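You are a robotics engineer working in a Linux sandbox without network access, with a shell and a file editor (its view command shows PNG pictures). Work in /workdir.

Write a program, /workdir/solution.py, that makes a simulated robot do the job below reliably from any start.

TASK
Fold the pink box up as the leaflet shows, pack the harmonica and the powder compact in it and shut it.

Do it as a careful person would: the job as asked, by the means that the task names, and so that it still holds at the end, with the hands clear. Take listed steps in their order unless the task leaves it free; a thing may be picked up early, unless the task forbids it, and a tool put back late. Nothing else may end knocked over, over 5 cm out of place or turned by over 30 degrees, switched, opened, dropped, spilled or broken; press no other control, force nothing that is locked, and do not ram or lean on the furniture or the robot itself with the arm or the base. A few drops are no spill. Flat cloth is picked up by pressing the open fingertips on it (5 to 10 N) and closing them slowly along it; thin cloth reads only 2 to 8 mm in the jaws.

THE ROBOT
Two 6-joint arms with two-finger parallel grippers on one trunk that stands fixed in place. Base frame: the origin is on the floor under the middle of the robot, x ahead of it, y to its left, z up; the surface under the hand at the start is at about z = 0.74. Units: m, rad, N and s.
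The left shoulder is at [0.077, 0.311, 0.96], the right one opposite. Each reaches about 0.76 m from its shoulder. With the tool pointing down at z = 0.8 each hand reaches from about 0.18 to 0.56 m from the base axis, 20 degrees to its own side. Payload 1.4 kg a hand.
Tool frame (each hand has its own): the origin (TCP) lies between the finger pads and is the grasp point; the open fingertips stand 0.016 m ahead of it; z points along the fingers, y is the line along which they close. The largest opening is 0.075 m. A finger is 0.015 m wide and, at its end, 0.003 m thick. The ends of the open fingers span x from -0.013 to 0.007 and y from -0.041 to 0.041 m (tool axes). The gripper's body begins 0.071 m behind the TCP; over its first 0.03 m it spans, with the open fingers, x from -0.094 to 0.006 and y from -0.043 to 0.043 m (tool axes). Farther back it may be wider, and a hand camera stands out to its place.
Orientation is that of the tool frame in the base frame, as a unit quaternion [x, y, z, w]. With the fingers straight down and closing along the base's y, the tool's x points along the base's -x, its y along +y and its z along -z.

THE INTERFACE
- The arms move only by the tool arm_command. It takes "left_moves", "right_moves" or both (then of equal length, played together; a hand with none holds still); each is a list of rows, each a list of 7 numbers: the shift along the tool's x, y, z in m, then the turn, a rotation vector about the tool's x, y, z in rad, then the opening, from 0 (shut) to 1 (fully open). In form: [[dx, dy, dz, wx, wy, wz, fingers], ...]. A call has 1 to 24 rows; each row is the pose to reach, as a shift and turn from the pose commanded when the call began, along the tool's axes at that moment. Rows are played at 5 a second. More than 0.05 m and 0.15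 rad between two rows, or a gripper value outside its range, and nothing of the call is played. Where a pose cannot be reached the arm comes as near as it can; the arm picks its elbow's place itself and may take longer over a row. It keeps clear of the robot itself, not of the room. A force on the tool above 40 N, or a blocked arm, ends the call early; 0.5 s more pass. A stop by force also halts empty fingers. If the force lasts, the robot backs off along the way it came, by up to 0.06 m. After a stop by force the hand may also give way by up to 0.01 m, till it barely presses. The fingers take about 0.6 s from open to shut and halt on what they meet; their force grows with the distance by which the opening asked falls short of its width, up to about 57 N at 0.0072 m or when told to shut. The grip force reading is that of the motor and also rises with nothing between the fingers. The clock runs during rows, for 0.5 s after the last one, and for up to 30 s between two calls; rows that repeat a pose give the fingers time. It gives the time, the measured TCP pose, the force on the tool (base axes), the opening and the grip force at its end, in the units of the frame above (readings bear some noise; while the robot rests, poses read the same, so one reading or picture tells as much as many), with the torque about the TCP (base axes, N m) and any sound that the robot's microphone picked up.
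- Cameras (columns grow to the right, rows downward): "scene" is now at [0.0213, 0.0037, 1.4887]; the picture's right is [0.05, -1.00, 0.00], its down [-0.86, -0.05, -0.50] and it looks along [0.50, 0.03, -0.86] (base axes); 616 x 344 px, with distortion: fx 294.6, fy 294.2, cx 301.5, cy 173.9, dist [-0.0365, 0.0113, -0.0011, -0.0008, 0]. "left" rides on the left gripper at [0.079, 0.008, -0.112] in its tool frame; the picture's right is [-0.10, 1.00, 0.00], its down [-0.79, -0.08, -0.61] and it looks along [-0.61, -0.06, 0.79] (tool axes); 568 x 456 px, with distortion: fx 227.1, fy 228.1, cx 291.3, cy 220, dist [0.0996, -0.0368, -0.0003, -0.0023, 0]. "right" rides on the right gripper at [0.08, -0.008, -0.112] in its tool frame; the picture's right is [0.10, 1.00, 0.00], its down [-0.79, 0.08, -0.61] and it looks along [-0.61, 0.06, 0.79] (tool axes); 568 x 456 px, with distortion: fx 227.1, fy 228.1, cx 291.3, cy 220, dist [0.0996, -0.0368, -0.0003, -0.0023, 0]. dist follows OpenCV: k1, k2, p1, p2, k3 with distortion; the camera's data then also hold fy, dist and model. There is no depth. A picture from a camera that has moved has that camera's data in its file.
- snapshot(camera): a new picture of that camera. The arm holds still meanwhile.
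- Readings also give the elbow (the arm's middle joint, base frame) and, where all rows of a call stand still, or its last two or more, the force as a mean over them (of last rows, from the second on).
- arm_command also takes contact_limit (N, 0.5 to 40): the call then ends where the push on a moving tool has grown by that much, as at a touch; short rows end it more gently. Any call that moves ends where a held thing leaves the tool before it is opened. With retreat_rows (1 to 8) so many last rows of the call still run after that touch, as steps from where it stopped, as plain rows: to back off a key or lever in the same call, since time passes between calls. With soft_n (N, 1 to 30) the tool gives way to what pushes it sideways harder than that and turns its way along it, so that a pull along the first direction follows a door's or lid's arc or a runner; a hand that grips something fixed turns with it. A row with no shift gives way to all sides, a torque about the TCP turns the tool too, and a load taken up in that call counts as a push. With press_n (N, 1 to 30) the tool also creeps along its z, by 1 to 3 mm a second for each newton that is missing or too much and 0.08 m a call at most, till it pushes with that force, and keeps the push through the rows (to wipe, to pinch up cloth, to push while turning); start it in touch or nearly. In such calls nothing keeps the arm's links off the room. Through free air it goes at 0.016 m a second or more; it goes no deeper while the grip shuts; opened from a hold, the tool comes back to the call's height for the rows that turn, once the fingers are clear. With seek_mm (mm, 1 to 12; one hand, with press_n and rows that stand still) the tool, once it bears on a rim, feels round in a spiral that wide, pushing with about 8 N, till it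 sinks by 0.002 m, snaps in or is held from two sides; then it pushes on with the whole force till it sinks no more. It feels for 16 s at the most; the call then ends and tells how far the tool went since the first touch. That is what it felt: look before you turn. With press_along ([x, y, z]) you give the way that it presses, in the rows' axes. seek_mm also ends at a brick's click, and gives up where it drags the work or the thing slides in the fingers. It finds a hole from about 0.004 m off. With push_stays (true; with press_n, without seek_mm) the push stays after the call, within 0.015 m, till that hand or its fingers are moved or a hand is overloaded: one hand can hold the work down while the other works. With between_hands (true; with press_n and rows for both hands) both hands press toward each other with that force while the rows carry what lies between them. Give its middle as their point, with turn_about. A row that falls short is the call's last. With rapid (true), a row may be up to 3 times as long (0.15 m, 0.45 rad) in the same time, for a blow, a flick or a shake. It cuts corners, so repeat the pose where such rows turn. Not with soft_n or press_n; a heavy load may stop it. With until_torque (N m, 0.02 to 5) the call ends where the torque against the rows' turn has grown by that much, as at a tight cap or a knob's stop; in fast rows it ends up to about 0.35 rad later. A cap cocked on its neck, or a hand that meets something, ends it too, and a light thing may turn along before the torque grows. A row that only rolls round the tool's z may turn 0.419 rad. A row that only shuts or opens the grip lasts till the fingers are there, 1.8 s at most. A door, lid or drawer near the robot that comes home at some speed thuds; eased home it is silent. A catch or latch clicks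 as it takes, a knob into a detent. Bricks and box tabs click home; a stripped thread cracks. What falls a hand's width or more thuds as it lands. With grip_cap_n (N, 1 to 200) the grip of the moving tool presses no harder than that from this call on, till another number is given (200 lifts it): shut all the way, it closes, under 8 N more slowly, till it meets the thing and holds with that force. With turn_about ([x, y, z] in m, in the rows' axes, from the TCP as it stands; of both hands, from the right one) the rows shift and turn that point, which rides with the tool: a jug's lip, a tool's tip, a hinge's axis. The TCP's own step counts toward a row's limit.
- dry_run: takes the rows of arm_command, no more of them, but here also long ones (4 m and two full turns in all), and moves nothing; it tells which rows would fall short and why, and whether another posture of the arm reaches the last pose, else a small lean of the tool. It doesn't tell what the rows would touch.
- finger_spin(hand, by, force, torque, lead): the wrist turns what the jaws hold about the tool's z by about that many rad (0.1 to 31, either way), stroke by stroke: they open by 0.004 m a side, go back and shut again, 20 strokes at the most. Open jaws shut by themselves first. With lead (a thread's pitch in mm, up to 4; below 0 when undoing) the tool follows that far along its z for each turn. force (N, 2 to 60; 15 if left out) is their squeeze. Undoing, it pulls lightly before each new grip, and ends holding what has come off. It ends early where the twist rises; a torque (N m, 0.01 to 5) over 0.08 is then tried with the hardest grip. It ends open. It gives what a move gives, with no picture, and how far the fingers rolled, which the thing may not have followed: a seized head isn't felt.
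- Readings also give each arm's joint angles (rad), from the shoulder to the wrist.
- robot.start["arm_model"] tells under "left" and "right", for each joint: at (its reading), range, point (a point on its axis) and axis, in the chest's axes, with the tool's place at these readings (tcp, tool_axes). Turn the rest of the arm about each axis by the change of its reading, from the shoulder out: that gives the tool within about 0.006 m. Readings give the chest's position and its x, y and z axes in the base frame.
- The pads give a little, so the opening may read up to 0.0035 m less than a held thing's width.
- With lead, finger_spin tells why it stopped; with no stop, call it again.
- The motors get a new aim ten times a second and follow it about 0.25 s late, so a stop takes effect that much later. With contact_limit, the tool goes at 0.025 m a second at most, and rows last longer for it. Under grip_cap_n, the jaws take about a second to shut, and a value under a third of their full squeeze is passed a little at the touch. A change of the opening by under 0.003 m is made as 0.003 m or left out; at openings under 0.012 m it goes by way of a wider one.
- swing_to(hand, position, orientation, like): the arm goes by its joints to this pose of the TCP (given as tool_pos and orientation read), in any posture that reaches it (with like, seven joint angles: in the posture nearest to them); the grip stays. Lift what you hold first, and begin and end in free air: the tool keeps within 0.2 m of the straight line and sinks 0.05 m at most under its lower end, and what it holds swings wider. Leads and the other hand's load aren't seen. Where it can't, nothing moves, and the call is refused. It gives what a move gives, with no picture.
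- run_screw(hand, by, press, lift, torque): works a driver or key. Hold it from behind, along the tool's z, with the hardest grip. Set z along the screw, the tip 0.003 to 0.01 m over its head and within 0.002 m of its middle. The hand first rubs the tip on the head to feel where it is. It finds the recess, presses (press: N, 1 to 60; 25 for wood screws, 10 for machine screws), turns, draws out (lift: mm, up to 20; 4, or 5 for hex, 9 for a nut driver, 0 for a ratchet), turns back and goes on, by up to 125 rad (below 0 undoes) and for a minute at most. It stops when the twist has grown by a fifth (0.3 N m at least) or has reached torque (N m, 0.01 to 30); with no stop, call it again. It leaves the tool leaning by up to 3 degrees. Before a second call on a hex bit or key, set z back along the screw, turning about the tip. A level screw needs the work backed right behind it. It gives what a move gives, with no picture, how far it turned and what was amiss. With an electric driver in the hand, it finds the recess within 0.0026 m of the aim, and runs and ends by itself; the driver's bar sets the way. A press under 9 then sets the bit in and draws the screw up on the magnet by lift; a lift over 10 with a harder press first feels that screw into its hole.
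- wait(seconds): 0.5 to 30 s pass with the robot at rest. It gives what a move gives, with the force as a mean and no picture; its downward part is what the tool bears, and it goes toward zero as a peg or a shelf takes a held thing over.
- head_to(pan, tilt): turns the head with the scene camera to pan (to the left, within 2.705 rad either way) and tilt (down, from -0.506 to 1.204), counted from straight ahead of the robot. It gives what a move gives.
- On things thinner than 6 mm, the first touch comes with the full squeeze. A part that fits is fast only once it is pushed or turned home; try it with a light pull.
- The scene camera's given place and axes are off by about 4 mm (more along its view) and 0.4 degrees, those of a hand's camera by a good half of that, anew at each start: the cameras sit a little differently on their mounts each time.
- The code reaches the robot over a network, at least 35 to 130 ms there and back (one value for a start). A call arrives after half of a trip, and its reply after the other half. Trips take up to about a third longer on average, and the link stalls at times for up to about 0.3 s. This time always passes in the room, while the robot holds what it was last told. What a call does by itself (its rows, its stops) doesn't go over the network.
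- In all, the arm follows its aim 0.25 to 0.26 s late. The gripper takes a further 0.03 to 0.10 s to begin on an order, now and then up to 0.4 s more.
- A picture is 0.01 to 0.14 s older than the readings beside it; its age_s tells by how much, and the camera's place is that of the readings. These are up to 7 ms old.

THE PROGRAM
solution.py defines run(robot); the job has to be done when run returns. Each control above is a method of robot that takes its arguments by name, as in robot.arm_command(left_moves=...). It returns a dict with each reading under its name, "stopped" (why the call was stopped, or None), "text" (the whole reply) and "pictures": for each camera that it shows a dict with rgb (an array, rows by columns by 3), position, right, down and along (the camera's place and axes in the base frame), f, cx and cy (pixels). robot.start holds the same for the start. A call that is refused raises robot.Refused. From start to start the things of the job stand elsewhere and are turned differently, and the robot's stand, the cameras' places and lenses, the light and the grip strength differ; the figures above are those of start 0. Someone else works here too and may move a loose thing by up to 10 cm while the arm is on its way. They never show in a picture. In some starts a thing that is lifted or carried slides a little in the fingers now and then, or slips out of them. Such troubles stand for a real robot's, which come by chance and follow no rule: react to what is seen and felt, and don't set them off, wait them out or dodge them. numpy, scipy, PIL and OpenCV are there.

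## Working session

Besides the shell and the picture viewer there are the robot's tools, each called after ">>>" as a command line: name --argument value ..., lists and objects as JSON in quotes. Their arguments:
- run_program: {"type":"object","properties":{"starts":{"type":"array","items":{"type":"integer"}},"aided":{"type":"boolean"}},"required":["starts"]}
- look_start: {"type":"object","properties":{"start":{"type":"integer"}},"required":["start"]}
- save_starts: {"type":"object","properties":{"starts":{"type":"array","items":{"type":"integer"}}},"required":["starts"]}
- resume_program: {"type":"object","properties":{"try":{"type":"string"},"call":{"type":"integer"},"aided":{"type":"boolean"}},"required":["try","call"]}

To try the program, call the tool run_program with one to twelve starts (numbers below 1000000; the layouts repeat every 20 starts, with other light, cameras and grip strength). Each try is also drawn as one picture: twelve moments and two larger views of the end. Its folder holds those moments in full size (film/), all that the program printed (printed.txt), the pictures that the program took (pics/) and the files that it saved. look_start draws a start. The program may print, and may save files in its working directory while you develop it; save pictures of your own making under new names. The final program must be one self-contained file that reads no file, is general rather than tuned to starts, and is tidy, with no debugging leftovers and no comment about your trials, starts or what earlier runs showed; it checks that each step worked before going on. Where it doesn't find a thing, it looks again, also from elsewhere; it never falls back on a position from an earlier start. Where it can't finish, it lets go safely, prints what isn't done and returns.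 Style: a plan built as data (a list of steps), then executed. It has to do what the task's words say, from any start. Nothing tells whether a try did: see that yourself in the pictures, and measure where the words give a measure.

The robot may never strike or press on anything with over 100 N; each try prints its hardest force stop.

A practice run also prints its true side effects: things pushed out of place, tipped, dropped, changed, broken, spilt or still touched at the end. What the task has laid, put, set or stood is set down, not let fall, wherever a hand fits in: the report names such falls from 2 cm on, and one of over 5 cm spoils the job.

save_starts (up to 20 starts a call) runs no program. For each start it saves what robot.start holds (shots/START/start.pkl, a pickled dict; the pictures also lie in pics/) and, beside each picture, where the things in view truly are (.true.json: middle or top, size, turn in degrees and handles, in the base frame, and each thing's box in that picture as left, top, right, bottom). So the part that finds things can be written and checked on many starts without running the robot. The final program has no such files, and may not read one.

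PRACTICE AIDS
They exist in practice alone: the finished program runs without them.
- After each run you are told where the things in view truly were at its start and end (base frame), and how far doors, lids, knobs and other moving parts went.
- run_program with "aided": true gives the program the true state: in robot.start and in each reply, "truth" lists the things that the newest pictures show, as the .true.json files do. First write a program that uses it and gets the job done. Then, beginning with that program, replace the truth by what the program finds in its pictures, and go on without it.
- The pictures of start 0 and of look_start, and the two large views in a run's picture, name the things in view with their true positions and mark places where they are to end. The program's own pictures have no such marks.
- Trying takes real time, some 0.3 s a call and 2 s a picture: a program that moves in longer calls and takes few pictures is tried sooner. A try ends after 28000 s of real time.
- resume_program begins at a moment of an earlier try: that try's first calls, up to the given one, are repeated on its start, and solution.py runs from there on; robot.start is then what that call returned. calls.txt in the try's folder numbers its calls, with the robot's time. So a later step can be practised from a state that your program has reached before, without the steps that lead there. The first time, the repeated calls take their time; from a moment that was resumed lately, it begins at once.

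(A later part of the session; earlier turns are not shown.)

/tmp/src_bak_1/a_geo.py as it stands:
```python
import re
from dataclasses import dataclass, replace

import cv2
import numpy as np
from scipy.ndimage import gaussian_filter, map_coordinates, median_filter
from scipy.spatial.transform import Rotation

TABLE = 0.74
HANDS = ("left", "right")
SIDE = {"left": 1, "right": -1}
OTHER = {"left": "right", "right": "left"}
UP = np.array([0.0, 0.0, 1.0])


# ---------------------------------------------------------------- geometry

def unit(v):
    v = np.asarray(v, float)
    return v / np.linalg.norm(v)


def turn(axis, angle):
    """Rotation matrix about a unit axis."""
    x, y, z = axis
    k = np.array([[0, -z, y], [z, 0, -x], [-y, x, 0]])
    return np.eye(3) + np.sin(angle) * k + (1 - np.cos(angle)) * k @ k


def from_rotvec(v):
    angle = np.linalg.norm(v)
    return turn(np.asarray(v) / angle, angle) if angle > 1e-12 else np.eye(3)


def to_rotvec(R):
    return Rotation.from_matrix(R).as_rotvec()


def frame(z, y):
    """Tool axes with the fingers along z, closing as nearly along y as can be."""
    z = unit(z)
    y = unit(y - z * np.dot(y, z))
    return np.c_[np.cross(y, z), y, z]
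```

```bash
cd /workdir; cat src/h_fold.py
```

```text
# ---------------------------------------------------------------- folding

FINGER = 3.0
BITE = 13.0


def crease_keeps(bend):
    """The angle to which a crease springs back from its sharpest bend."""
    return max(0.0, 0.57 * (bend - 12.5))


def touch_down(job, hand, pose, above=12):
    """Lowers a hand gently onto its place and then builds up the pose's push."""
    job.hands.move(hand, pose.shifted(above * UP), mm=14)
    job.hands.learn_trim(hand)
    job.hands.move(hand, pose.shifted(-UP), pose, mm=4)


def carried(pose, shift, twist):
    """A pose that goes along as the box is shifted and turned."""
    return pose.but(at=turn(UP, twist) @ pose.at + shift, axes=turn(UP, twist) @ pose.axes)


ON_INNER_WALL = Pose((-10, -170, CARD), frame(leaning(V, 24), V), 0)
ON_FRONT_WALL = ON_INNER_WALL.but(at=(-10, -124, CARD))
ON_LID = Pose((35, 255, CARD), frame(-UP, V), 0)


DRAG_GRIPS = {"left": ON_LID.but(at=(25, 165, CARD)), "right": ON_FRONT_WALL.but(at=(-40, -120, CARD))}


def drag_once(job):
    """Slides the blank with each hand's fingertips pressed on one of its ends, the harder the farther that end goes."""
    hands = job.hands
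    for hand, grip in DRAG_GRIPS.items():
        hands.travel(hand, grip.shifted(80 * UP))
    job.check("scene")
    shift, twist = way_to(job, job.work_place)
    ways = {hand: carried(grip, shift, twist).at - grip.at for hand, grip in DRAG_GRIPS.items()}
    lengths = {hand: np.linalg.norm(way) + 1 for hand, way in ways.items()}
    longest, pushes = max(lengths.values()), {}
    for hand, grip in DRAG_GRIPS.items():
        press = 2 + 11 * lengths[hand] / longest
        touch_down(job, hand, grip.but(push=-press * UP))
        pushes[hand] = press * (0.5 * ways[hand] / lengths[hand] - UP)
    count = 1 + int(longest / 24)
    for share in np.minimum(np.arange(1, count + 5) / count, 1):
        goals = {hand: carried(grip, share * shift, share * twist).but(push=pushes[hand]) for hand, grip in DRAG_GRIPS.items()}
        hands.move_both(goals, {hand: length / count / 4.5 for hand, length in lengths.items()})
        lags = {hand: (goal.at - hands.pose(hand).at) * (1, 1, 0) for hand, goal in goals.items()}
        if share == 1 and max(map(np.linalg.norm, lags.values())) < 5:
            break
        pushes = {hand: pushes[hand] + 0.1 * lags[hand] for hand in HANDS}
    for lift in (0, 60):
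        hands.move_both({hand: hands.pose(hand).shifted(lift * UP) for hand in HANDS}, dict.fromkeys(HANDS, 20))
    job.belief.reset(PART["box"], job.work_place, (0.01, 0.01, 0.06))
    if not job.look("scene", 10):
        find_box(job)


def drag(job, mm):
    """Slides the blank to its work place, unless it lies within so many mm of it."""
    for _ in range(4):
        if not is_at(job, job.work_place, mm, 0.007 * mm):
            drag_once(job)
    if not is_at(job, job.work_place, 18, 0.12):
        raise Trouble("the box does not slide to where it can be worked on")


class Crease:
    """The crease of a panel whose parent lies flat, as a hand that closes its jaws along `jaws` works it."""

    def __init__(self, name, along, jaws):
        (u, v), (du, dv) = PANELS[name][1:3]
        self.name, self.out, self.jaws = name, np.array([du, dv, 0.0]), np.array(jaws, float)
        self.hinge = np.array([u, along, CARD / 2] if du else [along, v, CARD / 2])
        self.width = max(np.dot(corner - self.hinge[:2], (du, dv)) for corner in PANELS[name][3][0])
        self.outer = np.sign(np.dot(self.jaws, self.out))

    def axes(self, tilt):
        return frame(leaning(self.out, tilt), self.jaws)

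    def on_outside(self, angle, radius):
        """A point on the panel's outer face when it stands at this angle."""
        return self.hinge + radius * leaning(self.out, 90 + angle) + CARD / 2 * leaning(self.out, angle)

    def hover(self, angle=0):
        """Open jaws over the panel, from where the hand's camera sees it."""
        return self.astride(-3, WIDE, 12).shifted((45 + 0.6 * angle) * UP)

    def astride(self, tilt, gap, inset, press=0.0):
        """The inner fingertip presses on the card, so far inside the crease."""
        return Pose(self.hinge - inset * self.out + CARD / 2 * UP, self.axes(tilt), gap,
                    (0, -self.outer * (gap / 2 + FINGER), TIP), -press * UP)

    def by_edge(self, angle, press=0.0, gap=None):
        """The panel's edge lies a little way up the outer pad; the inner fingertip lies on its face."""
        slant = np.radians(min(angle, 90))
        if gap is None:
            gap = min(WIDE, BITE / np.tan(slant) + CARD / np.sin(slant))
        return Pose(self.on_outside(angle, self.width), self.axes(max(angle - 90, 0)), gap,
                    (0, self.outer * gap / 2, TIP - BITE), -press * UP)

    def on_face(self, angle, tilt, gap, press):
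        """The outer fingertip presses on the outer face of a panel that is bent over."""
        return Pose(self.on_outside(angle, self.width - BITE), self.axes(tilt), gap,
                    (0, self.outer * gap / 2, TIP), press * leaning(-self.out, 0.5 * (180 - angle)))


def pry_up(job, hand, crease, tilt=23, press=27):
    """Pins the card with one fingertip, grips the lying panel's edge with the other pad and tilts the hand.

    Each stroke starts from what the crease kept of the last. True once two have held."""
    hands, gap, level, strokes = job.hands, 67.5, -3, 0
    inset = gap + FINGER - crease.width
    tilted = crease.astride(tilt, gap - 6, inset - 3, press)
    for _ in range(5):
        touch_down(job, hand, crease.astride(level, WIDE, inset, press))
        hands.move(hand, crease.astride(level, gap, inset, press).but(gap=gap - 9), rest=3, grip_cap_n=18)
        if hands.reading[hand + "_grip_force"] < 3 and not strokes:
            hands.move(hand, crease.astride(level, WIDE, inset), crease.astride(level, WIDE, inset).shifted(12 * UP))
            level = max(level - 2.5, -8)
            continue
        hands.move(hand, tilted.but(gap=gap - 20), degrees=6)
        strokes += hands.reading[hand + "_grip_force"] > 3
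        hands.move(hand, tilted.but(gap=WIDE, push=-12 * UP), rest=1)
        hands.move(hand, crease.astride(tilt, WIDE, inset), crease.astride(tilt / 2, WIDE, inset).shifted(12 * UP))
        if strokes == 2:
            break
    hands.move(hand, crease.hover(), grip_cap_n=200)
    job.expect(crease.name, 7 * strokes, 3)
    return strokes == 2


def pinch_up(job, hand, crease, top):
    """Shuts the jaws on a raised panel, which stands it up, and bends it on to `top`. True if they hold it."""
    angle = job.angle(crease.name)
    touch_down(job, hand, crease.by_edge(angle, gap=WIDE).shifted(8 * crease.out), above=25)
    poses = [crease.by_edge(a, 6) for a in (angle, 30, 40, 50, 65, 90, top) if a >= angle]
    job.hands.move(hand, *[pose.but(gap=max(pose.gap - 5, 0)) for pose in poses], mm=6, degrees=5, rest=1)
    return job.hands.gap(hand) > 0.8


# How a bent panel is pressed down: its angle, the hand's tilt, the jaws' gap and the push.
PRESS_SIDE = ((136, 44, 0, 19.5), (141, 42, 14, 22), (149, 20, 26, 24.5), (157, 4, 28, 26))
PRESS_WING = ((130, 38, 0, 8), (139, 34, 14, 9), (156, 16, 26, 10), (176, 2, 28, 18))
PRESS_FLAP = ((134, 40, 0, 4), (134, 36, 14, 3))


def press_flat(job, hand, crease, pressing):
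    """Bends a raised panel over, presses it down and lets it rise again slowly. False if the jaws missed it."""
    if not pinch_up(job, hand, crease, pressing[0][0] - 4):
        job.hands.move(hand, job.hands.pose(hand).but(gap=WIDE), crease.hover(90))
        return False
    bend = pressing[-1][0]
    kept = crease_keeps(bend) + 5
    for row in pressing:
        job.hands.move(hand, crease.on_face(*row), mm=6, degrees=4, rest=1)
    last = crease.on_face(kept - 16, 0, 28, 0)
    job.hands.move(hand, *[crease.on_face(a, 0, 28, 0) for a in np.linspace(bend - 12, kept - 16, 5)], mm=10)
    job.hands.move(hand, last.shifted(35 * UP), crease.hover(kept))
    job.expect(crease.name, kept)
    for name in CREASES:
        if PANELS[name][0] == crease.name:
            job.expect(name, -17)
    return True


def fold_lying(job, hand, crease, pressing):
    """Folds a panel that lies on the table: pries it up, then presses it flat so that it stays upright."""
    job.hands.travel(hand, crease.hover(100))
    for _ in range(4):
        job.hands.move(hand, crease.hover(job.angle(crease.name)))
        job.check(hand)
        if job.angle(crease.name) < 24:
            if not pry_up(job, hand, crease):
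                continue
            job.check(hand)
        if press_flat(job, hand, crease, pressing):
            job.check(hand)
            if job.shows(crease.name, 10):
                return
        job.expect(crease.name, 18, 8)
    raise Trouble(f"the {crease.name} panel does not stay up")


def lift_edge(job, hand, crease):
    """Pries the inner wall up a little, so that a finger gets under its edge."""
    job.hands.travel(hand, crease.hover().shifted(70 * UP))
    job.hands.move(hand, crease.hover())
    job.check(hand)
    if not pry_up(job, hand, crease, 38, 22):
        raise Trouble("the inner wall does not come off the table")
    job.expect(crease.name, 20, 5)


def on_panel(angles, name, spot, pointing, face, gap=0.0, press=0.0):
    """Fingertips at a spot of a panel, pointing along it, with the tool's y out of its inner (1) or outer (-1) face."""
    R, t = panel_poses(angles)[name]
    return Pose(R @ (*spot, CARD / 2) + t, R @ frame((*pointing, 0), face * UP), gap, push=-press * UP)


def back_off(pose, mm):
    return pose.shifted(-mm * pose.axes[:, 2])


def pin(job, hand, pose, press):
    """Holds the card down on the table with the shut fingertips."""
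    job.hands.travel(hand, pose.shifted(110 * UP))
    touch_down(job, hand, pose.but(push=-press * UP))


def fold_ear(job, hand, name, face, slant):
    """Pinches an ear from above and twists it well past its place."""
    side, (u, v), (_, dv), _ = PANELS[name]
    s, stands, splay, top = np.sign(u), job.angle(side), job.angle(name), 163

    def grip(ear, wall=88, gap=0.0):
        return on_panel({**job.belief.angles(), side: wall, name: ear}, name, (s * 123, v + dv * 38), (-s, dv * slant), face, gap)

    def around(ear):
        return grip(ear, gap=45).but(at=grip(ear, stands).at)

    job.hands.travel(hand, around(splay / 2).shifted(85 * UP))
    job.hands.move(hand, around(splay / 2).shifted(40 * UP))
    job.check(hand)
    job.hands.move(hand, around(splay / 2), mm=14)
    job.hands.move(hand, grip(0), mm=4, rest=1)
    job.hands.move(hand, *[grip(ear) for ear in np.linspace(0, top, 7)[1:]], rest=1)
    held = job.hands.gap(hand) > 0.8
    kept = crease_keeps(top)
    job.hands.move(hand, grip(110), grip(kept), around(kept), around(kept).shifted(85 * UP), mm=14)
    if not held:
        raise Trouble(f"the {name} slipped from the jaws")
    job.expect(name, kept)
    job.check(hand)


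def flatten_ear(job, hand, name):
    """Sweeps a back ear round with one finger and squeezes it against its side wall, so that it stays square."""
    side, (u, v), _, _ = PANELS[name]
    s, height = np.sign(u), 36
    root = s * (81.5 + height / np.tan(np.radians(job.angle(side))))

    def finger(inward, behind, gap, push=(0, 0)):
        axes = frame(leaning(-V, 14) + 0.008 * max(4 - inward, 0) * s * U, U)
        return Pose((root - s * inward, v + behind, height), axes, gap, (0, -s * gap / 2, TIP), (-s * push[0], push[1], push[1]))

    job.hands.travel(hand, finger(-32, 44, 0).shifted(90 * UP))
    job.hands.move(hand, finger(-32, 44, 0).shifted(45 * UP))
    job.check(hand)
    job.hands.move(hand, finger(-32, 44, 0), finger(-8, 44, 0), finger(10, 42, 0, (1.7, -1)), finger(32, 30, 0, (0.5, -2)),
                   finger(34, 26, 66, (0, -2.3)), finger(33, 0, 62, (0, -2.5)), finger(25, -26, 52, (0, -1.5)), mm=10)
    shut = finger(0, -28, 0).but(at=(s * 80, v - 28, height))
    job.hands.move(hand, shut, mm=4, rest=2)
    held = job.hands.gap(hand) > 4
    job.hands.move(hand, finger(16, -28, 18), finger(38, -12, 41), finger(40, 12, 48), finger(40, 12, 60).shifted(40 * UP),
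                   finger(40, -40, 60).shifted(40 * UP), finger(40, -40, 60), mm=12)
    job.hands.move(hand, finger(50, -40, 44, (2, 0)), mm=4, rest=1)
    job.hands.move(hand, finger(40, -40, 66), finger(40, -40, 66).shifted(70 * UP), mm=12)
    if not held:
        raise Trouble(f"the {name} slipped from the finger")
    job.expect(name, crease_keeps(175))
    job.expect(side, 87)
    job.check(hand)


def side_grip(job, wall, gap=0.0, press=0.0):
    return on_panel({**job.belief.angles(), "side+": wall}, "side+", (122, 30), (-1, -0.85), -1, gap, press)


def hold_side(job, hand):
    """Pinches the far side wall, as it leans, and presses the box onto the table."""
    around = side_grip(job, 87, 70)
    job.hands.travel(hand, around.shifted(90 * UP))
    job.hands.move(hand, around.shifted(40 * UP))
    job.check(hand)
    job.hands.move(hand, around, mm=14)
    job.hands.move(hand, side_grip(job, 87), rest=2)
    if job.hands.gap(hand) < 0.8:
        raise Trouble("the jaws missed the side wall")
    job.hands.move(hand, side_grip(job, 90.5, 0, 16))


def let_go(job, hand):
    """Takes a hand's push off, opens jaws that hold card, lifts the hand clear and parks it."""
    pose = job.hands.pose(hand)
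    rise = (125 - pose.at[2]) * UP
    if rise[2] > 10:
        holding = job.hands.gap(hand) > pose.gap + 0.8
        free = pose.but(gap=job.hands.gap(hand) + 32) if holding else pose
        job.hands.move(hand, pose, free, rest=1, grip_cap_n=200)
        job.hands.move(hand, free.shifted(0.6 * rise), free.shifted(rise + 30 * SIDE[hand] * V))
    job.hands.park(hand)


ALONG_FRONT = -38


def raise_front(job, hand):
    """Pinches the pried inner wall and carries the front wall up by it, with little bend between the two."""
    def grip(front, bend, gap=0.0):
        angles = {**job.belief.angles(), "front": front, "rim": 0.15 * bend, "inner": 0.85 * bend}
        return on_panel(angles, "inner", (ALONG_FRONT, -200 + BITE), (0, 1), 1, gap)

    def under_edge(front, bend, gap):
        pose = grip(front, bend)
        return Pose(back_off(pose, BITE).at, slanted, gap, (0, -gap / 2 - CARD / 2, TIP - BITE - 2))

    slanted = frame(leaning(V, 42), V)
    outside = Pose((ALONG_FRONT, -210, 2), slanted, 40, (0, -20, TIP))
    job.hands.travel(hand, outside.shifted(110 * UP))
    job.hands.move(hand, outside.shifted(50 * UP))
    job.check(hand)
    touch_down(job, hand, outside)
    job.hands.move(hand, outside.shifted(19 * V), under_edge(1, 24, 30), under_edge(5, 32, 12), grip(10, 38), mm=6, rest=1)
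    job.hands.move(hand, *[grip(front, 40 - 0.25 * front) for front in (24, 38, 52, 66, 78)], mm=10, rest=1)
    held = job.hands.gap(hand) > 0.8
    job.hands.move(hand, grip(60, 20), grip(40, 20), grip(40, 20, 36), back_off(grip(40, 20, 36), 35), mm=12)
    if not held:
        raise Trouble("the jaws missed the inner wall")


def on_inner_wall(front, rim, inner, reach, tilt, gap, ahead, down):
    """The leading fingertip on the inner wall's outer face, `reach` beyond its crease, pushing ahead and down."""
    R, t = panel_poses({**dict.fromkeys(CREASES, 0), "front": front, "rim": rim, "inner": inner})["inner"]
    return Pose(R @ (ALONG_FRONT, -142.5 - reach, 0) + t, frame(leaning(V, tilt), V), gap,
                (0, gap / 2 + FINGER / 2, TIP), ahead * V - down * UP)


# The inner wall is pushed close to its crease, so that the narrow rim bends first.
UPRIGHT = [(50, 3, 26, 16, 45, 50, 1.5, 0), (65, 3, 29, 15, 45, 50, 2, 0), (80, 4, 32, 15, 45, 44, 2.5, 0.5)]
ROLL_OVER = [(90, 8, 40, 15, 48, 36, 6, 4), (90, 22, 45, 15, 48, 30, 6.5, 7.5), (90, 48, 45, 16, 36, 25, 4.5, 9),
             (90, 72, 45, 18, 24, 23, 3, 9), (90, 90, 47, 23, 10, 23, 2, 7)]
ROLL_DOWN = [(90, 90, 56, 32, 2, 26, 2, 5), (90, 90, 62, 45, 0, 30, 2, 4), (90, 90, 65, 54, 0, 32, 2, 2)]


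def roll_in(job, hand):
    """Pushes the front wall upright, rolls the inner wall in over the ears and squeezes it home."""
    def push(rows):
        for row in rows:
            job.hands.move(hand, on_inner_wall(*row), mm=8)

    start = on_inner_wall(34, 2, 22, 16, 45, 50, 0, 0)
    job.hands.move(hand, start.shifted((0, -55, 45)), start.shifted((0, -35, 0)), start.shifted((0, -8, 0)), mm=14)
    push(UPRIGHT)
    for name, angle, sigma in zip(("front", "rim", "inner"), UPRIGHT[-1], (8, 2, 6)):
        job.expect(name, angle, sigma)
    job.check(hand)
    push(ROLL_OVER)
    job.hands.move(OTHER[hand], side_grip(job, 88.7, 0, 16))
    push(ROLL_DOWN)
    job.hands.move(hand, astride_front(8), astride_front(0), mm=4, rest=2)
    for name, angle in (("front", 90), ("rim", 88), ("inner", 92)):
        job.expect(name, angle, 0.5)


def astride_front(gap, height=11):
    """The jaws about the double wall, leant so that the other hand has room on the rim."""
    return Pose((ALONG_FRONT, -73, height), frame(leaning(U, 25), V), gap)


def holds_front(job, hand):
    return 6 < job.hands.gap(hand) < 12


def clasp_front(job, hand):
    """Shuts a double wall that has sprung open: one finger stands the front wall up, the other sweeps the inner in."""
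    def outside(v, height, tilt, gap, ahead=0.0):
        return Pose((ALONG_FRONT, v, height), frame(leaning(V, tilt), V), gap, (0, -gap / 2, TIP), ahead * V)

    job.hands.travel(hand, outside(-150, 130, 45, 66))
    job.hands.move(hand, outside(-150, 30, 45, 66))
    job.hands.move(hand, outside(-110, 30, 45, 66), outside(-80, 40, 45, 66, 2.5), outside(-79, 38, 20, 52, 2.5),
                   outside(-79, 24, 5, 42, 2.5), outside(-79, 14, 0, 36, 2), mm=8)
    job.hands.move(hand, astride_front(8), astride_front(0), mm=4, rest=2)


ON_RIM = Pose((62, -71, 63), frame(-0.33 * U - 0.55 * V - UP, U + 0.5 * V), 0)


def seat_tabs(job, hand):
    """The other hand presses on the rim while the jaws ease off the double wall, till both tabs have clicked home."""
    hands, helper = job.hands, OTHER[hand]
    if not holds_front(job, hand):
        clasp_front(job, hand)
    if not holds_front(job, hand):
        raise Trouble("the inner wall does not lie against the front wall")
    job.hold = None
    let_go(job, helper)
    hands.travel(helper, ON_RIM.shifted((0, 70, 80)))
    hands.move(helper, ON_RIM.shifted((0, 15, 30)))
    job.check(helper)
    grip = hands.pose(hand)
    touch_down(job, helper, ON_RIM.but(push=-8 * UP))
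    for press in (20, 24, 26, 26, 26):
        if hands.clicks < 2:
            hands.move(hand, grip, rest=2)
            hands.move(helper, ON_RIM.but(push=-press * UP), rest=1)
            hands.move(hand, grip.but(gap=10), grip.but(gap=10), grip.but(gap=16), rest=1)
    hands.move(helper, ON_RIM, ON_RIM.shifted(15 * UP), ON_RIM.shifted((0, 70, 80)))
    hands.park(helper)
    hands.move(hand, grip.but(gap=40), grip.but(gap=44).shifted(80 * UP))
    if not hands.clicks:
        raise Trouble("the tabs do not click home")
```

```bash
cd /workdir; cat src/i_lid.py
```

```text
# ---------------------------------------------------------------- the lid

def front_grip(gap=0.0, press=0.0):
    """Astride the double front wall; the push bears on the floor of the box."""
    return Pose((30, -33, 28), frame(-UP, V), gap, (0, 40, TIP), -press * UP)


def hold_front(job, hand):
    """Pinches the double front wall and presses the box onto the table."""
    around = front_grip(gap=50)
    job.hands.travel(hand, around.shifted(120 * UP))
    job.hands.move(hand, around.shifted(60 * UP))
    job.check(hand)
    job.hands.move(hand, around, mm=14)
    job.hands.move(hand, front_grip(), rest=2)
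    if not 6 < job.hands.gap(hand) < 13:
        raise Trouble("the jaws missed the front wall")
    if not is_at(job, job.work_place, 12):
        slide_held(job, hand)
    job.hands.move(hand, job.hands.pose(hand, front_grip().point, job.hands.goal[hand]).but(push=-18 * UP))


def slide_held(job, hand):
    """Slides the box to its work place by the wall that a hand holds."""
    grip = job.hands.pose(hand, front_grip().point).but(gap=0)
    job.hands.move(hand, grip, carried(grip, *way_to(job, job.work_place)), mm=10, degrees=2.5, rest=1)
    job.belief.reset(PART["box"], job.work_place, (0.01, 0.01, 0.08))
    if not job.look("scene", 16):
        raise Trouble("the box did not follow the hand")


def raise_lid(job, hand):
    """Lifts the back wall and the lid by a wing, which turns between the lightly shut jaws."""
    def grip(back, gap=0.0, lift=0.0):
        angles = {**job.belief.angles(), "back": back, "lid": 0.03 * back, "wing-": 97 - 0.15 * back}
        slant = np.radians(0.95 * back)
        pose = on_panel(angles, "wing-", (-115, 205), (np.cos(slant), -np.sin(slant)), 1, gap)
        return pose.but(push=lift * leaning(-V, 165 - back))

    job.hands.travel(hand, grip(0, 40).shifted(80 * UP))
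    job.hands.move(hand, grip(0, 40).shifted(35 * UP))
    job.check(hand)
    job.hands.move(hand, grip(0, 40), mm=14)
    job.hands.move(hand, grip(0), rest=4, grip_cap_n=16)
    job.hands.move(hand, *[grip(back, 0, 2.5) for back in range(0, 65, 16)], mm=14, rest=1)
    held = job.hands.gap(hand) > 0.8
    job.hands.move(hand, grip(50, 0, 1), grip(32), mm=14)
    job.hands.move(hand, grip(32, 30), back_off(grip(32, 30), 70), mm=14, grip_cap_n=200)
    if not held:
        raise Trouble("the wing slipped from the jaws")
    job.expect("back", 18, 4)
    job.hands.park(hand)
    job.check("scene")


def on_lid(back, lid, lean, ahead=0.0, down=0.0):
    """The shut fingertips on the lid's outer face, pushing toward the front and down."""
    R, t = panel_poses({**dict.fromkeys(CREASES, 0), "back": back, "lid": lid})["lid"]
    return Pose(R @ (15, 246, -1.5) + t, frame(leaning(-V, lean), V), 0, push=-ahead * V - down * UP)


def tip_lid(job, hand):
    """Pushes the back wall upright and the lid over, till the wings are about to go in."""
    def at_edge(back, lean, clear=0.0):
        R, t = panel_poses({**dict.fromkeys(CREASES, 0), "back": back})["lid"]
        return Pose(R @ (15, 282 + clear, 0) + t, frame(leaning(-V, lean), V), 0, (0, -10, TIP - 22))

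    back = job.angle("back")
    job.hands.travel(hand, at_edge(back, 22, 35).shifted(80 * UP))
    job.hands.move(hand, at_edge(back, 22, 0).shifted(35 * V), at_edge(back, 30), mm=14)
    job.hands.move(hand, at_edge(back + 12, 38), at_edge(45, 48), mm=14)
    job.hands.move(hand, on_lid(60, 3, 55, 0.8, -0.5), on_lid(75, 4, 55, 1.2, -0.3), on_lid(90, 9, 55, 1.6, 0),
                   on_lid(90, 20, 52, 1.8, 0.3), on_lid(90, 28, 50, 1.6, 0.5), mm=14, rest=1)


def brace(lean, gap, height, ahead=1.3):
    """The outer fingertip against the front wall, the inner one clear of it."""
    return Pose((30, -78, height), frame(leaning(V, lean), V), gap, (0, -gap / 2, TIP), ahead * V)


def lower_lid(job, hand):
    """Lowers the lid while the other hand braces the box and tucks the flap in, and presses it home."""
    hands, helper, braced = job.hands, OTHER[hand], brace(55, 27, 47)
    hands.move(helper, brace(0, 10, 28).but(gap=0))
    hands.move(helper, brace(0, 10, 28), brace(0, 22, 34), brace(10, 27, 45), braced, mm=6, degrees=5)
    halfway = on_lid(90, 50, 48, 1.6, 2)
    hands.move(hand, on_lid(90, 37, 50, 2.1, 1.6), halfway, mm=6, rest=1)
    sag = hands.pose(hand).at - halfway.at
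    slid = (hands.pose(helper, braced.point).at - braced.at) * V

    def lowered(lid, lean, ahead, down):
        pose = on_lid(90, lid, lean, ahead, down)
        return pose.but(at=pose.at + slid - sag * UP)

    tuck = Pose(slid + (25, -55, 90), braced.axes, 0, push=1.5 * V)
    hands.move(hand, lowered(56, 47, 1.2, 2.2), mm=6)
    hands.move(helper, back_off(braced, 44), tuck.shifted(-50 * V), mm=10)
    hands.move(hand, lowered(64, 46, 1.1, 2.4), mm=6, rest=1)
    hands.move(helper, tuck, mm=5, rest=1)
    hands.move(hand, lowered(69, 45, 1.3, 2.7), mm=5)
    hands.move(helper, tuck.but(at=tuck.at - (0, 3, 14)), mm=5)
    hands.move(hand, lowered(76, 44, 1.5, 3), mm=5, rest=1)
    hands.move(helper, tuck.shifted((0, -55, 0)))
    hands.move(hand, lowered(88, 40, 1.5, 4), mm=5, rest=1)
    hands.move(hand, on_lid(90, 90, 40, 2, 12), rest=2)
    hands.move(hand, on_lid(90, 90, 40), on_lid(90, 90, 40).shifted(60 * UP), mm=8)


def shut_lid(job, hand):
    """Shuts the lid, takes the hands away and looks whether it stays shut."""
    tip_lid(job, hand)
    lower_lid(job, hand)
    job.hold = None
    for arm in (OTHER[hand], hand):
        job.hands.park(arm)
    for name, angle, sigma in (("back", 88, 2), ("lid", 88, 8), ("flap", 88, 1)):
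        job.expect(name, angle, sigma)
    job.belief.loosen(PART["box"], (0.01, 0.017, 0.07))
    if not (job.look("scene", 16) and job.angle("lid") > 80 and job.shows("lid", 70)):
        for name, angle in (("back", 20), ("lid", 20), ("flap", 70)):
            job.expect(name, angle, 8)
        raise Trouble("the lid does not stay shut")
```

```bash
cd /workdir; cat src/a_geo.py src/b_box.py src/c_view.py src/d_arm.py src/e_belief.py
```

```text
import re
from contextlib import suppress
from dataclasses import dataclass, replace
from functools import cached_property

import cv2
import numpy as np
from scipy.ndimage import gaussian_filter, grey_dilation, map_coordinates, median_filter
from scipy.optimize import lsq_linear
from scipy.spatial.transform import Rotation

TABLE = 0.74
HANDS = ("left", "right")
SIDE = {"left": 1, "right": -1}
OTHER = {"left": "right", "right": "left"}
UP = np.array([0.0, 0.0, 1.0])


# ---------------------------------------------------------------- geometry

def unit(v):
    v = np.asarray(v, float)
    return v / np.linalg.norm(v)


def turn(axis, angle):
    """Rotation matrix about a unit axis."""
    x, y, z = axis
    k = np.array([[0, -z, y], [z, 0, -x], [-y, x, 0]])
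    return np.eye(3) + np.sin(angle) * k + (1 - np.cos(angle)) * k @ k


def from_rotvec(v):
    angle = np.linalg.norm(v)
    return turn(np.asarray(v) / angle, angle) if angle > 1e-12 else np.eye(3)


def to_rotvec(R):
    return Rotation.from_matrix(R).as_rotvec()


def frame(z, y):
    """Tool axes with the fingers along z, closing as nearly along y as can be."""
    z = unit(z)
    y = unit(y - z * np.dot(y, z))
    return np.c_[np.cross(y, z), y, z]


# ---------------------------------------------------------------- the box
# Box axes, in mm: u across the box, v from the front wall to the lid, w up.

CARD = 3.0


def mirrored(half):
    return half + [(-u, v) for u, v in reversed(half)]


def rect(u0, u1, v0, v1):
    return [(u0, v0), (u1, v0), (u1, v1), (u0, v1)]


def build_panels():
    """name -> (parent, a point on the crease, direction away from it, convex pieces)."""
    panels = {
        "base": (None, (0, 0), (0, 0), [rect(-81.5, 81.5, -76.5, 76.8)]),
        "front": ("base", (0, -76.5), (0, -1), [rect(-82.7, 82.7, -135.5, -76.5)]),
        "rim": ("front", (0, -135.5), (0, -1), [rect(-79, 79, -142.5, -135.5)]),
        "inner": ("rim", (0, -142.5), (0, -1), [mirrored([(76, -200), (79, -142.5)]),
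                                                rect(28, 61, -203, -199), rect(-61, -28, -203, -199)]),
        "back": ("base", (0, 76.8), (0, 1), [rect(-81, 81, 76.8, 136.5)]),
        "lid": ("back", (0, 136.5), (0, 1), [rect(-77, 77, 136.5, 279)]),
        "flap": ("lid", (0, 279), (0, 1), [mirrored([(72.5, 279), (60.5, 330)])]),
    }
    for s, tag in ((1, "+"), (-1, "-")):
        def flip(points):
            return [[(s * u, v) for u, v in points]]
        panels["side" + tag] = ("base", (s * 81.5, 0), (s, 0), flip(rect(81.5, 140.4, -72.8, 75)))
        panels["front ear" + tag] = ("side" + tag, (s * 110, -72.8), (0, -1), flip(
            [(84.3, -72.8), (138.5, -72.8), (138.5, -112), (128, -132.8), (84.3, -132.8)]))
        panels["back ear" + tag] = ("side" + tag, (s * 110, 75), (0, 1), flip(
            [(84.3, 75), (138.5, 75), (138.5, 113.5), (128, 134.3), (84.3, 134.3)]))
        panels["wing" + tag] = ("lid", (s * 77, 210), (s, 0), flip(
            [(77, 143.5), (87, 145.3), (96, 151), (104, 159.5), (112, 170), (128, 200.5), (128, 253), (77, 272.5)]))
    return panels


PANELS = build_panels()
CREASES = [name for name in PANELS if name != "base"]
# Dark gaps in the flat card, each with the creases that must lie flat for it to show.
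GAPS = [gap for s, tag in ((1, "+"), (-1, "-")) for gap in (
    (rect(s * 26, s * 62.5, -71.7, -66.8), ()),
    (rect(s * 82.5, s * 84.5, -132.8, -73), ("side" + tag, "front")),
    (rect(s * 81, s * 84.3, 75, 134.3), ("side" + tag, "back")))]


def panel_poses(angles):
    """name -> (R, t) that take a point of the flat blank to the folded box, in box axes."""
    poses = {"base": (np.eye(3), np.zeros(3))}
    for name in CREASES:
        parent, (u, v), (du, dv), _ = PANELS[name]
        hinge = np.array([u, v, CARD / 2])
        fold = turn((dv, -du, 0), np.radians(angles[name]))
        R, t = poses[parent]
        poses[name] = (R @ fold, t + R @ (hinge - fold @ hinge))
    return poses


def edge_samples(step=5.0):
    """Points along all panel edges with their tangents, panel numbers and gap numbers."""
    rows = []
    outlines = [(k, -1, piece, (0, CARD)) for k, name in enumerate(PANELS) for piece in PANELS[name][3]]
    outlines += [(0, g, gap, (CARD,)) for g, (gap, _) in enumerate(GAPS)]
    for panel, gap, points, levels in outlines:
        points = np.array(points, float)
        for a, b in zip(points, np.roll(points, -1, 0)):
            n = int(np.linalg.norm(b - a) / step + 0.2)
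            rows += [(*(a + (b - a) * (i + 0.5) / n), w, *unit(b - a), 0, panel, gap)
                     for i in range(n) for w in levels]
    rows = np.array(rows)
    return rows[:, :3], rows[:, 3:6], rows[:, 6].astype(int), rows[:, 7].astype(int)


EDGE_POINT, EDGE_TANGENT, EDGE_PANEL, EDGE_GAP = edge_samples()


# ---------------------------------------------------------------- pictures

def level_grid(centre, half, cell, height=0.0):
    """Points of a level rectangle, so high above the table; rows run along x, columns along y."""
    x, y = np.meshgrid(*[np.arange(c - h, c + h, cell) for c, h in zip(centre, half)], indexing="ij")
    return np.dstack([x, y, np.full(x.shape, TABLE + height)])


MAP_CELL = 0.004
MAP_POINTS = level_grid((0.4, 0), (0.4, 0.6), MAP_CELL)


def dark_tip(bright, near, half=14, zoom=8):
    """The pixel of the top of a dark wedge that rises from below to about the pixel `near`, or None."""
    size = 2 * half + 1
    patch = cv2.resize(cv2.getRectSubPix(bright, (size, size), tuple(map(float, near))), None,
                       fx=zoom, fy=zoom, interpolation=cv2.INTER_CUBIC)
    dark, light = np.percentile(patch, 3), np.median(patch[:half * zoom])
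    _, labels, stats, _ = cv2.connectedComponentsWithStats((patch < (dark + light) / 2).astype(np.uint8))
    if light < 1.4 * dark or len(stats) < 2:
        return None
    rows, columns = np.nonzero(labels == 1 + stats[1:, cv2.CC_STAT_AREA].argmax())
    top = columns[rows < rows.min() + 1.5 * zoom]
    if rows.min() == 0 or np.ptp(top) > 8 * zoom:
        return None
    return near + (np.array([top.mean() + 0.5, rows.min()]) / zoom - size / 2)


class View:
    """A picture without its lens distortion, and the colour maps that the fits use."""

    def __init__(self, picture):
        self.K = np.array([[picture["f"], 0, picture["cx"]], [0, picture["fy"], picture["cy"]], [0, 0, 1]])
        rgb = np.ascontiguousarray(picture["rgb"])
        self.height, self.width = rgb.shape[:2]
        maps = cv2.initUndistortRectifyMap(self.K, np.array(picture["dist"], float), None, self.K,
                                           (self.width, self.height), cv2.CV_32FC1)
        self.rgb = cv2.remap(rgb.astype(np.float32), *maps, cv2.INTER_CUBIC)
        self.inside = cv2.erode(cv2.remap(np.ones(rgb.shape[:2], np.uint8), *maps, cv2.INTER_NEAREST),
                                np.ones((5, 5)), borderValue=0)
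        r, g, b = gaussian_filter(self.rgb, (0.7, 0.7, 0)).transpose(2, 0, 1)
        self.pink = r + b - 2 * g
        self.yellow = (g - b) / (g + 25)
        self.teal = (g - r) / (g + r + 25)
        self.bright = (r + g + b) / 3
        self.redness = self.pink / (3 * self.bright + 30)
        self.place = (np.array([picture["right"], picture["down"], picture["along"]]).T,
                      np.array(picture["position"]))

    def pixels(self, points):
        """Pixels of points given in camera axes."""
        return points[..., :2] / np.maximum(points[..., 2:], 1e-6) * self.K.diagonal()[:2] + self.K[:2, 2]

    def sample(self, image, pixels):
        return map_coordinates(image, [pixels[..., 1], pixels[..., 0]], order=1, mode="constant")

    def from_above(self, image, place, points=MAP_POINTS):
        """An image as a map of these points; place is the camera's."""
        pixels = self.pixels((points - place[1]) @ place[0]).astype(np.float32)
        return cv2.remap(image.astype(np.float32), pixels, None, cv2.INTER_LINEAR)

    @cached_property
    def card_or_wood(self):
        """1 where the picture shows pink card, -1 where it shows the table, else 0."""
        card = (self.redness > 0.035 + 0.25 * self.yellow.clip(0)) & (self.yellow < 0.16) & (self.teal < -0.02)
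        wood = (self.redness < 0.04) & (self.yellow > 0.16) & (self.yellow < 0.42) & (self.teal < -0.035)
        return (card.astype(np.float32) - wood) * self.inside

    def beyond_wood(self, image):
        """A colour map, counted from the value that it has on the table."""
        wood = self.card_or_wood < 0
        return image - np.median(image[wood] if wood.any() else image)

    def steel(self):
        """How much each pixel looks like bare metal, from 0 to 1."""
        pale = np.clip(-self.beyond_wood(self.yellow) / 0.06 - 0.3, 0, 1)
        return pale * (self.redness < 0.035) * np.where(self.bright > 55, 1, 0.6) * (self.teal < 0.03) * self.inside

    def enamel(self):
        """How much each pixel looks like green enamel, from 0 to 1."""
        return np.clip(self.beyond_wood(self.teal) / 0.05 - 0.8, 0, 1) * (self.bright > 30) * self.inside

    def paint(self, canvas, corners, value, scale):
        """Fills the outline of a convex body whose corners are given in camera axes (mm)."""
        ahead, behind = corners[corners[:, 2] >= 15], corners[corners[:, 2] < 15]
        if not len(ahead):
            return
        cuts = [a + (b - a) * (15 - a[2]) / (b[2] - a[2]) for a in ahead for b in behind]
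        pixels = (self.pixels(np.vstack([ahead, *cuts])) + 0.5) * scale - 0.5
        cv2.fillConvexPoly(canvas, cv2.convexHull(np.round(pixels * 4).astype(np.int32)), value, cv2.LINE_8, 2)

    def draw_box(self, poses, angles, scale=3):
        """Share of each pixel that shows card; poses take each panel into camera axes."""
        canvas = np.zeros((self.height * scale, self.width * scale), np.uint8)
        flat = {"base": True}
        for name in CREASES:
            flat[name] = flat[PANELS[name][0]] and abs(angles[name]) < 4
        shown = [all(flat[name] for name in needs) for _, needs in GAPS]
        for lying in (True, False):
            for name, (R, t) in poses.items():
                for piece in PANELS[name][3] if flat[name] == lying else ():
                    corners = np.array([(u, v, w) for u, v in piece for w in (0, CARD)])
                    self.paint(canvas, corners @ R.T + t, 255, scale)
            R, t = poses["base"]
            for (gap, _), show in zip(GAPS, shown) if lying else ():
                if show:
                    self.paint(canvas, np.array([(u, v, CARD) for u, v in gap]) @ R.T + t, 0, scale)
        cover = cv2.resize(canvas, (self.width, self.height), interpolation=cv2.INTER_AREA) / np.float32(255)
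        return cover, np.array(shown + [True])

    def match_edges(self, poses, angles, reach):
        """Seeks the box's outline within `reach` pixels of where the poses put it.

        Returns the numbers of the edge samples found, their pixels and normals, and how many are in plain view."""
        cover, shown = self.draw_box(poses, angles)
        cover = gaussian_filter(cover, 0.9)
        R, t = (np.array([pose[i] for pose in poses.values()])[EDGE_PANEL] for i in (0, 1))
        points = np.einsum("nij,nj->ni", R, EDGE_POINT) + t
        at = self.pixels(points)
        along = self.pixels(points + np.einsum("nij,nj->ni", R, EDGE_TANGENT)) - at
        stretch = np.linalg.norm(along, axis=1) + 1e-9
        normal = along[:, ::-1] * (1, -1) / stretch[:, None]
        step = self.sample(cover, at - normal) - self.sample(cover, at + normal)
        normal *= np.where(step < 0, -1, 1)[:, None]
        keep = (points[:, 2] > 30) & shown[EDGE_GAP] & (self.sample(self.inside, at) > 0)
        keep &= np.where(EDGE_GAP >= 0, abs(step) > 0.08, abs(step) > 0.6) & (stretch > 0.15)
        index = np.flatnonzero(keep)
        at, normal, gap = at[index], normal[index], EDGE_GAP[index] >= 0

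        def profile(image, half):
            return self.sample(image, at[:, None] + normal[:, None] * np.arange(-half, half + 0.1, 0.5)[:, None])

        unhidden = (abs(profile(self.card_or_wood, 4)[:, [0, -1]]) > 0.5).all(1)
        pattern = profile(cover, 4)
        card = pattern[:, None] > 0.9
        pattern = pattern - pattern.mean(1, keepdims=True)
        size = (pattern ** 2).sum(1, keepdims=True) + 1e-6
        pink, yellow, bright, inside = (np.lib.stride_tricks.sliding_window_view(profile(image, reach + 4), 17, 1)
                                        for image in (self.pink, self.yellow, self.bright, self.inside))
        gain = np.einsum("nsk,nk->ns", pink, pattern) / size
        likeness = gain * np.sqrt(size / (17 * pink.var(2) + 1e-3))
        on_wood = (yellow[..., -3] - yellow[..., 2] > 0.09) & (bright[..., -3] > 0.4 * bright[..., 2])
        in_card = ((pink > 20) | ~card).all(2)
        good = (likeness > 0.75) & (gain > 25) & (inside.min(2) > 0) & np.where(gap[:, None], in_card, on_wood)
        best = np.where(good, gain, 0).argmax(1)
        rows = np.arange(len(best))
        found = good[rows, best] & (best > 0) & (best < gain.shape[1] - 1)
        best = best.clip(1, gain.shape[1] - 2)
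        a, b, c = (gain[rows, best + k] for k in (-1, 0, 1))
        found &= (b >= a) & (b >= c)
        shift = (best + 0.5 * (a - c) / np.minimum(a - 2 * b + c, -1e-6)) / 2 - reach
        return index[found], (at + normal * shift[:, None])[found], normal[found], unhidden.sum()

    def fit(self, model, mean, cov, reaches):
        """Iterated Kalman update of a state; model(state) gives the panel poses in camera axes and the angles.

        Returns the new mean and covariance, the edge samples that agree with it, and how many are in plain view."""
        state, prior, sigma = mean.copy(), np.linalg.inv(cov), np.sqrt(cov.diagonal())
        info, agree, sought = prior, np.zeros(0, int), 0
        for reach in reaches:
            index, pixels, normal, sought = self.match_edges(*model(state), reach)
            if len(index) < 8:
                break

            def misses(x):
                poses = model(x)[0].values()
                R, t = (np.array([pose[i] for pose in poses])[EDGE_PANEL[index]] for i in (0, 1))
                return ((self.pixels(np.einsum("nij,nj->ni", R, EDGE_POINT[index]) + t) - pixels) * normal).sum(1)

            miss = misses(state)
            slope = np.array([misses(state + 1e-3 * e) - miss for e in np.diag(sigma)]).T / (1e-3 * sigma)
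            change = np.zeros(len(state))
            for spread in reach * np.array([0.6, 0.4, 0.25, 0.2, 0.2]):
                weight = 1 / (1 + ((miss + slope @ change) / spread) ** 2) ** 2 / (1 + spread) ** 2
                info = prior + slope.T @ (slope * weight[:, None])
                change = -np.linalg.solve(info, slope.T @ (weight * miss) + prior @ (state - mean))
            state = state + change
            agree = index[abs(miss + slope @ change) < 1.0]
        return state, np.linalg.inv(info), agree, sought


# ---------------------------------------------------------------- the arms

JOINTS = [0, 1, 3, 4, 5, 6]
STIFFNESS = np.array([80.0, 80.0, 80.0, 10.0, 10.0, 10.0])
FRICTION_LAG = np.array([0.003, 0.012, 0.006, 0.0045, 0.0065, 0.005])
NO_FLAW = np.zeros(11)


class Arm:
    """Kinematics of one arm. A flaw holds its joints' offsets, and the shift and tilt of its foot."""

    def __init__(self, start, hand):
        model = start["arm_model"][hand]
        chest, axes = np.array(start["chest position"]), np.array(start["chest axes"]).T
        self.zero = np.array(model["at"])[JOINTS]
        self.low, self.high = np.array(model["range"])[JOINTS].T
        self.points = np.array(model["point"])[JOINTS] @ axes.T + chest
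        self.axes = [unit(axes @ model["axis"][j]) for j in JOINTS]
        self.tool = (Rotation.from_matrix(axes @ np.array(model["tool_axes"]).T).as_matrix(),
                     axes @ model["tcp"] + chest)

    def chain(self, q):
        """Tool axes, tool place and Jacobian at the joint angles q."""
        R, t, points, axes = np.eye(3), np.zeros(3), [], []
        for point, axis, angle in zip(self.points, self.axes, q - self.zero):
            points.append(R @ point + t)
            axes.append(R @ axis)
            R = R @ turn(axis, angle)
            t = points[-1] - R @ point
        place, axes = R @ self.tool[1] + t, np.array(axes)
        return R @ self.tool[0], place, np.vstack([np.cross(axes, place - points).T, axes.T])

    def pose(self, q, flaw=NO_FLAW):
        R, place, _ = self.chain(q + flaw[:6])
        tilt = from_rotvec([*flaw[9:11], 0])
        return tilt @ R, self.points[0] + tilt @ (place - self.points[0]) + flaw[6:9]

    def solve(self, R, place, seed, flaw=NO_FLAW):
        """Joint readings that put the tool there, or as near as they can, and the miss in m."""
        tilt = from_rotvec([*flaw[9:11], 0])
        R, place = tilt.T @ R, self.points[0] + tilt.T @ (place - flaw[6:9] - self.points[0])
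        q, weight = np.array(seed, float), np.array([1, 1, 1, 0.1, 0.1, 0.1])
        for _ in range(60):
            now, at, jacobian = self.chain(q + flaw[:6])
            miss = weight * np.r_[place - at, to_rotvec(R @ now.T)]
            damping = np.sqrt(1e-5 + 0.06 * np.linalg.norm(miss)) * np.eye(6)
            step = lsq_linear(np.vstack([weight[:, None] * jacobian, damping]), np.r_[miss, np.zeros(6)],
                              (self.low + 0.03 - q, self.high - 0.03 - q), method="bvls").x
            if abs(step).max() < 2e-4:
                break
            q = q + step
        return q, np.linalg.norm(miss)

    def solve_afresh(self, R, place, flaw=NO_FLAW):
        ahead = place - self.points[0]
        heading = -np.arctan2(ahead[1], ahead[0])
        return min((self.solve(R, place, [heading, 0.6, 1.7, 0.8, 1.57, roll], flaw) for roll in (-1.2, 1.2)),
                   key=lambda found: found[1])

# ---------------------------------------------------------------- what the robot believes

def state_layout():
    """Name -> slice of the estimated state, and each part's first uncertainty (m, rad; folds in degrees)."""
    flaw = np.r_[np.radians([1.5, 2.5, 2.5, 2.5, 2, 2]), [0.007] * 3, np.radians([0.5, 0.5])]
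    parts = {"box": [0.02, 0.02, 0.1], "folds": [0.01] * len(CREASES), "slack": np.radians([0.15] * 6),
             "left": flaw, "right": flaw,
             "left camera": [0.002, 0.002, 0.005] + [0.005] * 3,
             "right camera": [0.002, 0.002, 0.005] + [0.005] * 3,
             "scene camera": [0.004, 0.004, 0.008] + [0.007] * 3}
    ends = np.cumsum([len(part) for part in parts.values()])
    return ({name: slice(end - len(part), end) for (name, part), end in zip(parts.items(), ends)},
            np.concatenate(list(parts.values())))


PART, FIRST_SIGMA = state_layout()
FOLD = {name: PART["folds"].start + i for i, name in enumerate(CREASES)}


class Belief:
    """A Gaussian estimate of the box's place and folds, and of the errors of the arms and cameras."""

    def __init__(self, start):
        self.arms = {hand: Arm(start, hand) for hand in HANDS}
        self.mean, self.cov = np.zeros(len(FIRST_SIGMA)), np.diag(FIRST_SIGMA ** 2)
        self.mounts = {}
        for hand in HANDS:
            R = Rotation.from_quat(start[hand + "_orientation"]).as_matrix()
            axes, place = View(start["pictures"][hand]).place
            self.mounts[hand] = (R.T @ axes, R.T @ (place - start[hand + "_tool_pos"]))

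    def flaw(self, hand):
        return self.mean[PART[hand]]

    def box(self, state=None):
        x, y, yaw = (self.mean if state is None else state)[PART["box"]]
        return turn(UP, yaw), np.array([x, y, TABLE])

    def angles(self, state=None):
        return dict(zip(CREASES, (self.mean if state is None else state)[PART["folds"]]))

    def reset(self, index, value, sigma):
        """Forgets what was known about a part of the state."""
        self.mean[index] = value
        self.cov[index, :] = 0
        self.cov[:, index] = 0
        self.loosen(index, sigma)

    def loosen(self, index, sigma):
        index = np.arange(len(self.mean))[index]
        self.cov[index, index] += np.square(sigma)

    def mounted(self, camera, place, state):
        """A camera's axes and place, corrected for how it sits on its mount."""
        error = state[PART[camera + " camera"]]
        return place[0] @ from_rotvec(error[3:]), place[1] + place[0] @ error[:3]

    def camera(self, camera, view, q, state):
        """Where the camera truly was, in the base frame, when it took the view."""
        if camera == "scene":
            return self.mounted(camera, view.place, state)
        R, place = self.arms[camera].pose(q + state[PART["slack"]], state[PART[camera]])
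        axes, offset = self.mounted(camera, self.mounts[camera], state)
        return R @ axes, place + R @ offset

    def model(self, camera, view, q):
        def in_camera(state):
            axes, place = self.camera(camera, view, q, state)
            B, centre = self.box(state)
            R, t = axes.T @ B, axes.T @ (centre - place) * 1000
            angles = self.angles(state)
            return {name: (R @ r, R @ s + t) for name, (r, s) in panel_poses(angles).items()}, angles
        return in_camera

    def see(self, camera, view, q, widest, most_bare=0.125):
        """Takes in a view of the box, whose outline is sought within so many pixels.

        False if too little of the outline is found, or if too large a share of the fitted box shows bare table."""
        self.reset(PART["slack"], 0, FIRST_SIGMA[PART["slack"]])
        model, reaches = self.model(camera, view, q), [reach for reach in (32, 24, 16, 10, 6, 4, 3, 3) if reach <= widest]
        mean, cov, agree, sought = view.fit(model, self.mean, self.cov, reaches)
        covered = view.card_or_wood[view.draw_box(*model(mean), scale=1)[0] > 0.5]
        if len(agree) < max(25, 0.38 * sought) or (covered < 0).sum() > most_bare * (covered != 0).sum():
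            return False
        self.mean, self.cov = mean, cov
        return True

    def silhouette(self, camera, view, q, name, angle):
        """The pixels that the box would cover with one crease folded to this angle."""
        state = self.mean.copy()
        state[FOLD[name]] = angle
        return view.draw_box(*self.model(camera, view, q)(state), scale=1)[0]

    def evidence(self, camera, view, q, name, rival):
        """From -1 to 1: how well a view bears out the believed fold of a crease, as against a rival angle."""
        believed, other = (self.silhouette(camera, view, q, name, angle) for angle in (self.mean[FOLD[name]], rival))
        votes = (believed - other) * view.card_or_wood
        return votes.sum() / max(abs(votes).sum(), 30)

    def likeliest_fold(self, camera, view, q, name):
        return max(range(2, 90, 6), key=lambda angle: (self.silhouette(camera, view, q, name, angle) * view.card_or_wood).sum())

    def see_fingertips(self, hand, views):
        """Corrects a hand camera's mount by where the open fingertips show in its pictures."""
        bright = np.median([view.bright for view in views], 0).astype(np.float32)
        for side in (-1, 1):
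            def pixel(state):
                axes, offset = self.mounted(hand, self.mounts[hand], state)
                return views[0].pixels((np.array([6, side * 38.6, 16]) - offset * 1000) @ axes)

            found = dark_tip(bright, pixel(self.mean))
            if found is not None:
                steps = 1e-3 * FIRST_SIGMA
                slope = np.array([pixel(self.mean + e) - pixel(self.mean) for e in np.diag(steps)]).T / steps
                gain = self.cov @ slope.T @ np.linalg.inv(slope @ self.cov @ slope.T + 0.4 ** 2 * np.eye(2))
                self.mean = self.mean + gain @ (found - pixel(self.mean))
                self.cov = self.cov - gain @ slope @ self.cov

    def search_box(self, view):
        """Seeks the box all over the table in a scene picture, by its silhouette. True if it is there."""
        place = self.camera("scene", view, None, self.mean)
        signs = view.from_above(view.card_or_wood, place)
        state, best = self.mean.copy(), (0, None)
        model = self.model("scene", view, None)
        for turns in (np.arange(-np.pi, np.pi, 0.12), np.arange(-0.1, 0.11, 0.025)):
            state[PART["box"]] = centre = (0.38, 0, 0) if best[1] is None else best[1]
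            best = (0, None)
            for yaw in centre[2] + turns:
                state[PART["box"].stop - 1] = yaw
                shape = (view.from_above(view.draw_box(*model(state), scale=1)[0], place) > 0.5).astype(np.uint8)
                pattern = 2.0 * shape - cv2.dilate(shape, np.ones((9, 9)))
                scores = cv2.matchTemplate(np.pad(signs, 70), pattern.astype(np.float32), cv2.TM_CCORR)
                shift = (np.array(np.unravel_index(scores.argmax(), scores.shape)) - 70) * MAP_CELL
                score = scores.max() / max(abs(pattern).sum(), 1)
                if score > best[0]:
                    best = (score, (*(centre[:2] + shift), yaw))
            if best[0] < 0.35:
                return False
        self.reset(PART["box"], best[1], FIRST_SIGMA[PART["box"]])
        return True
```

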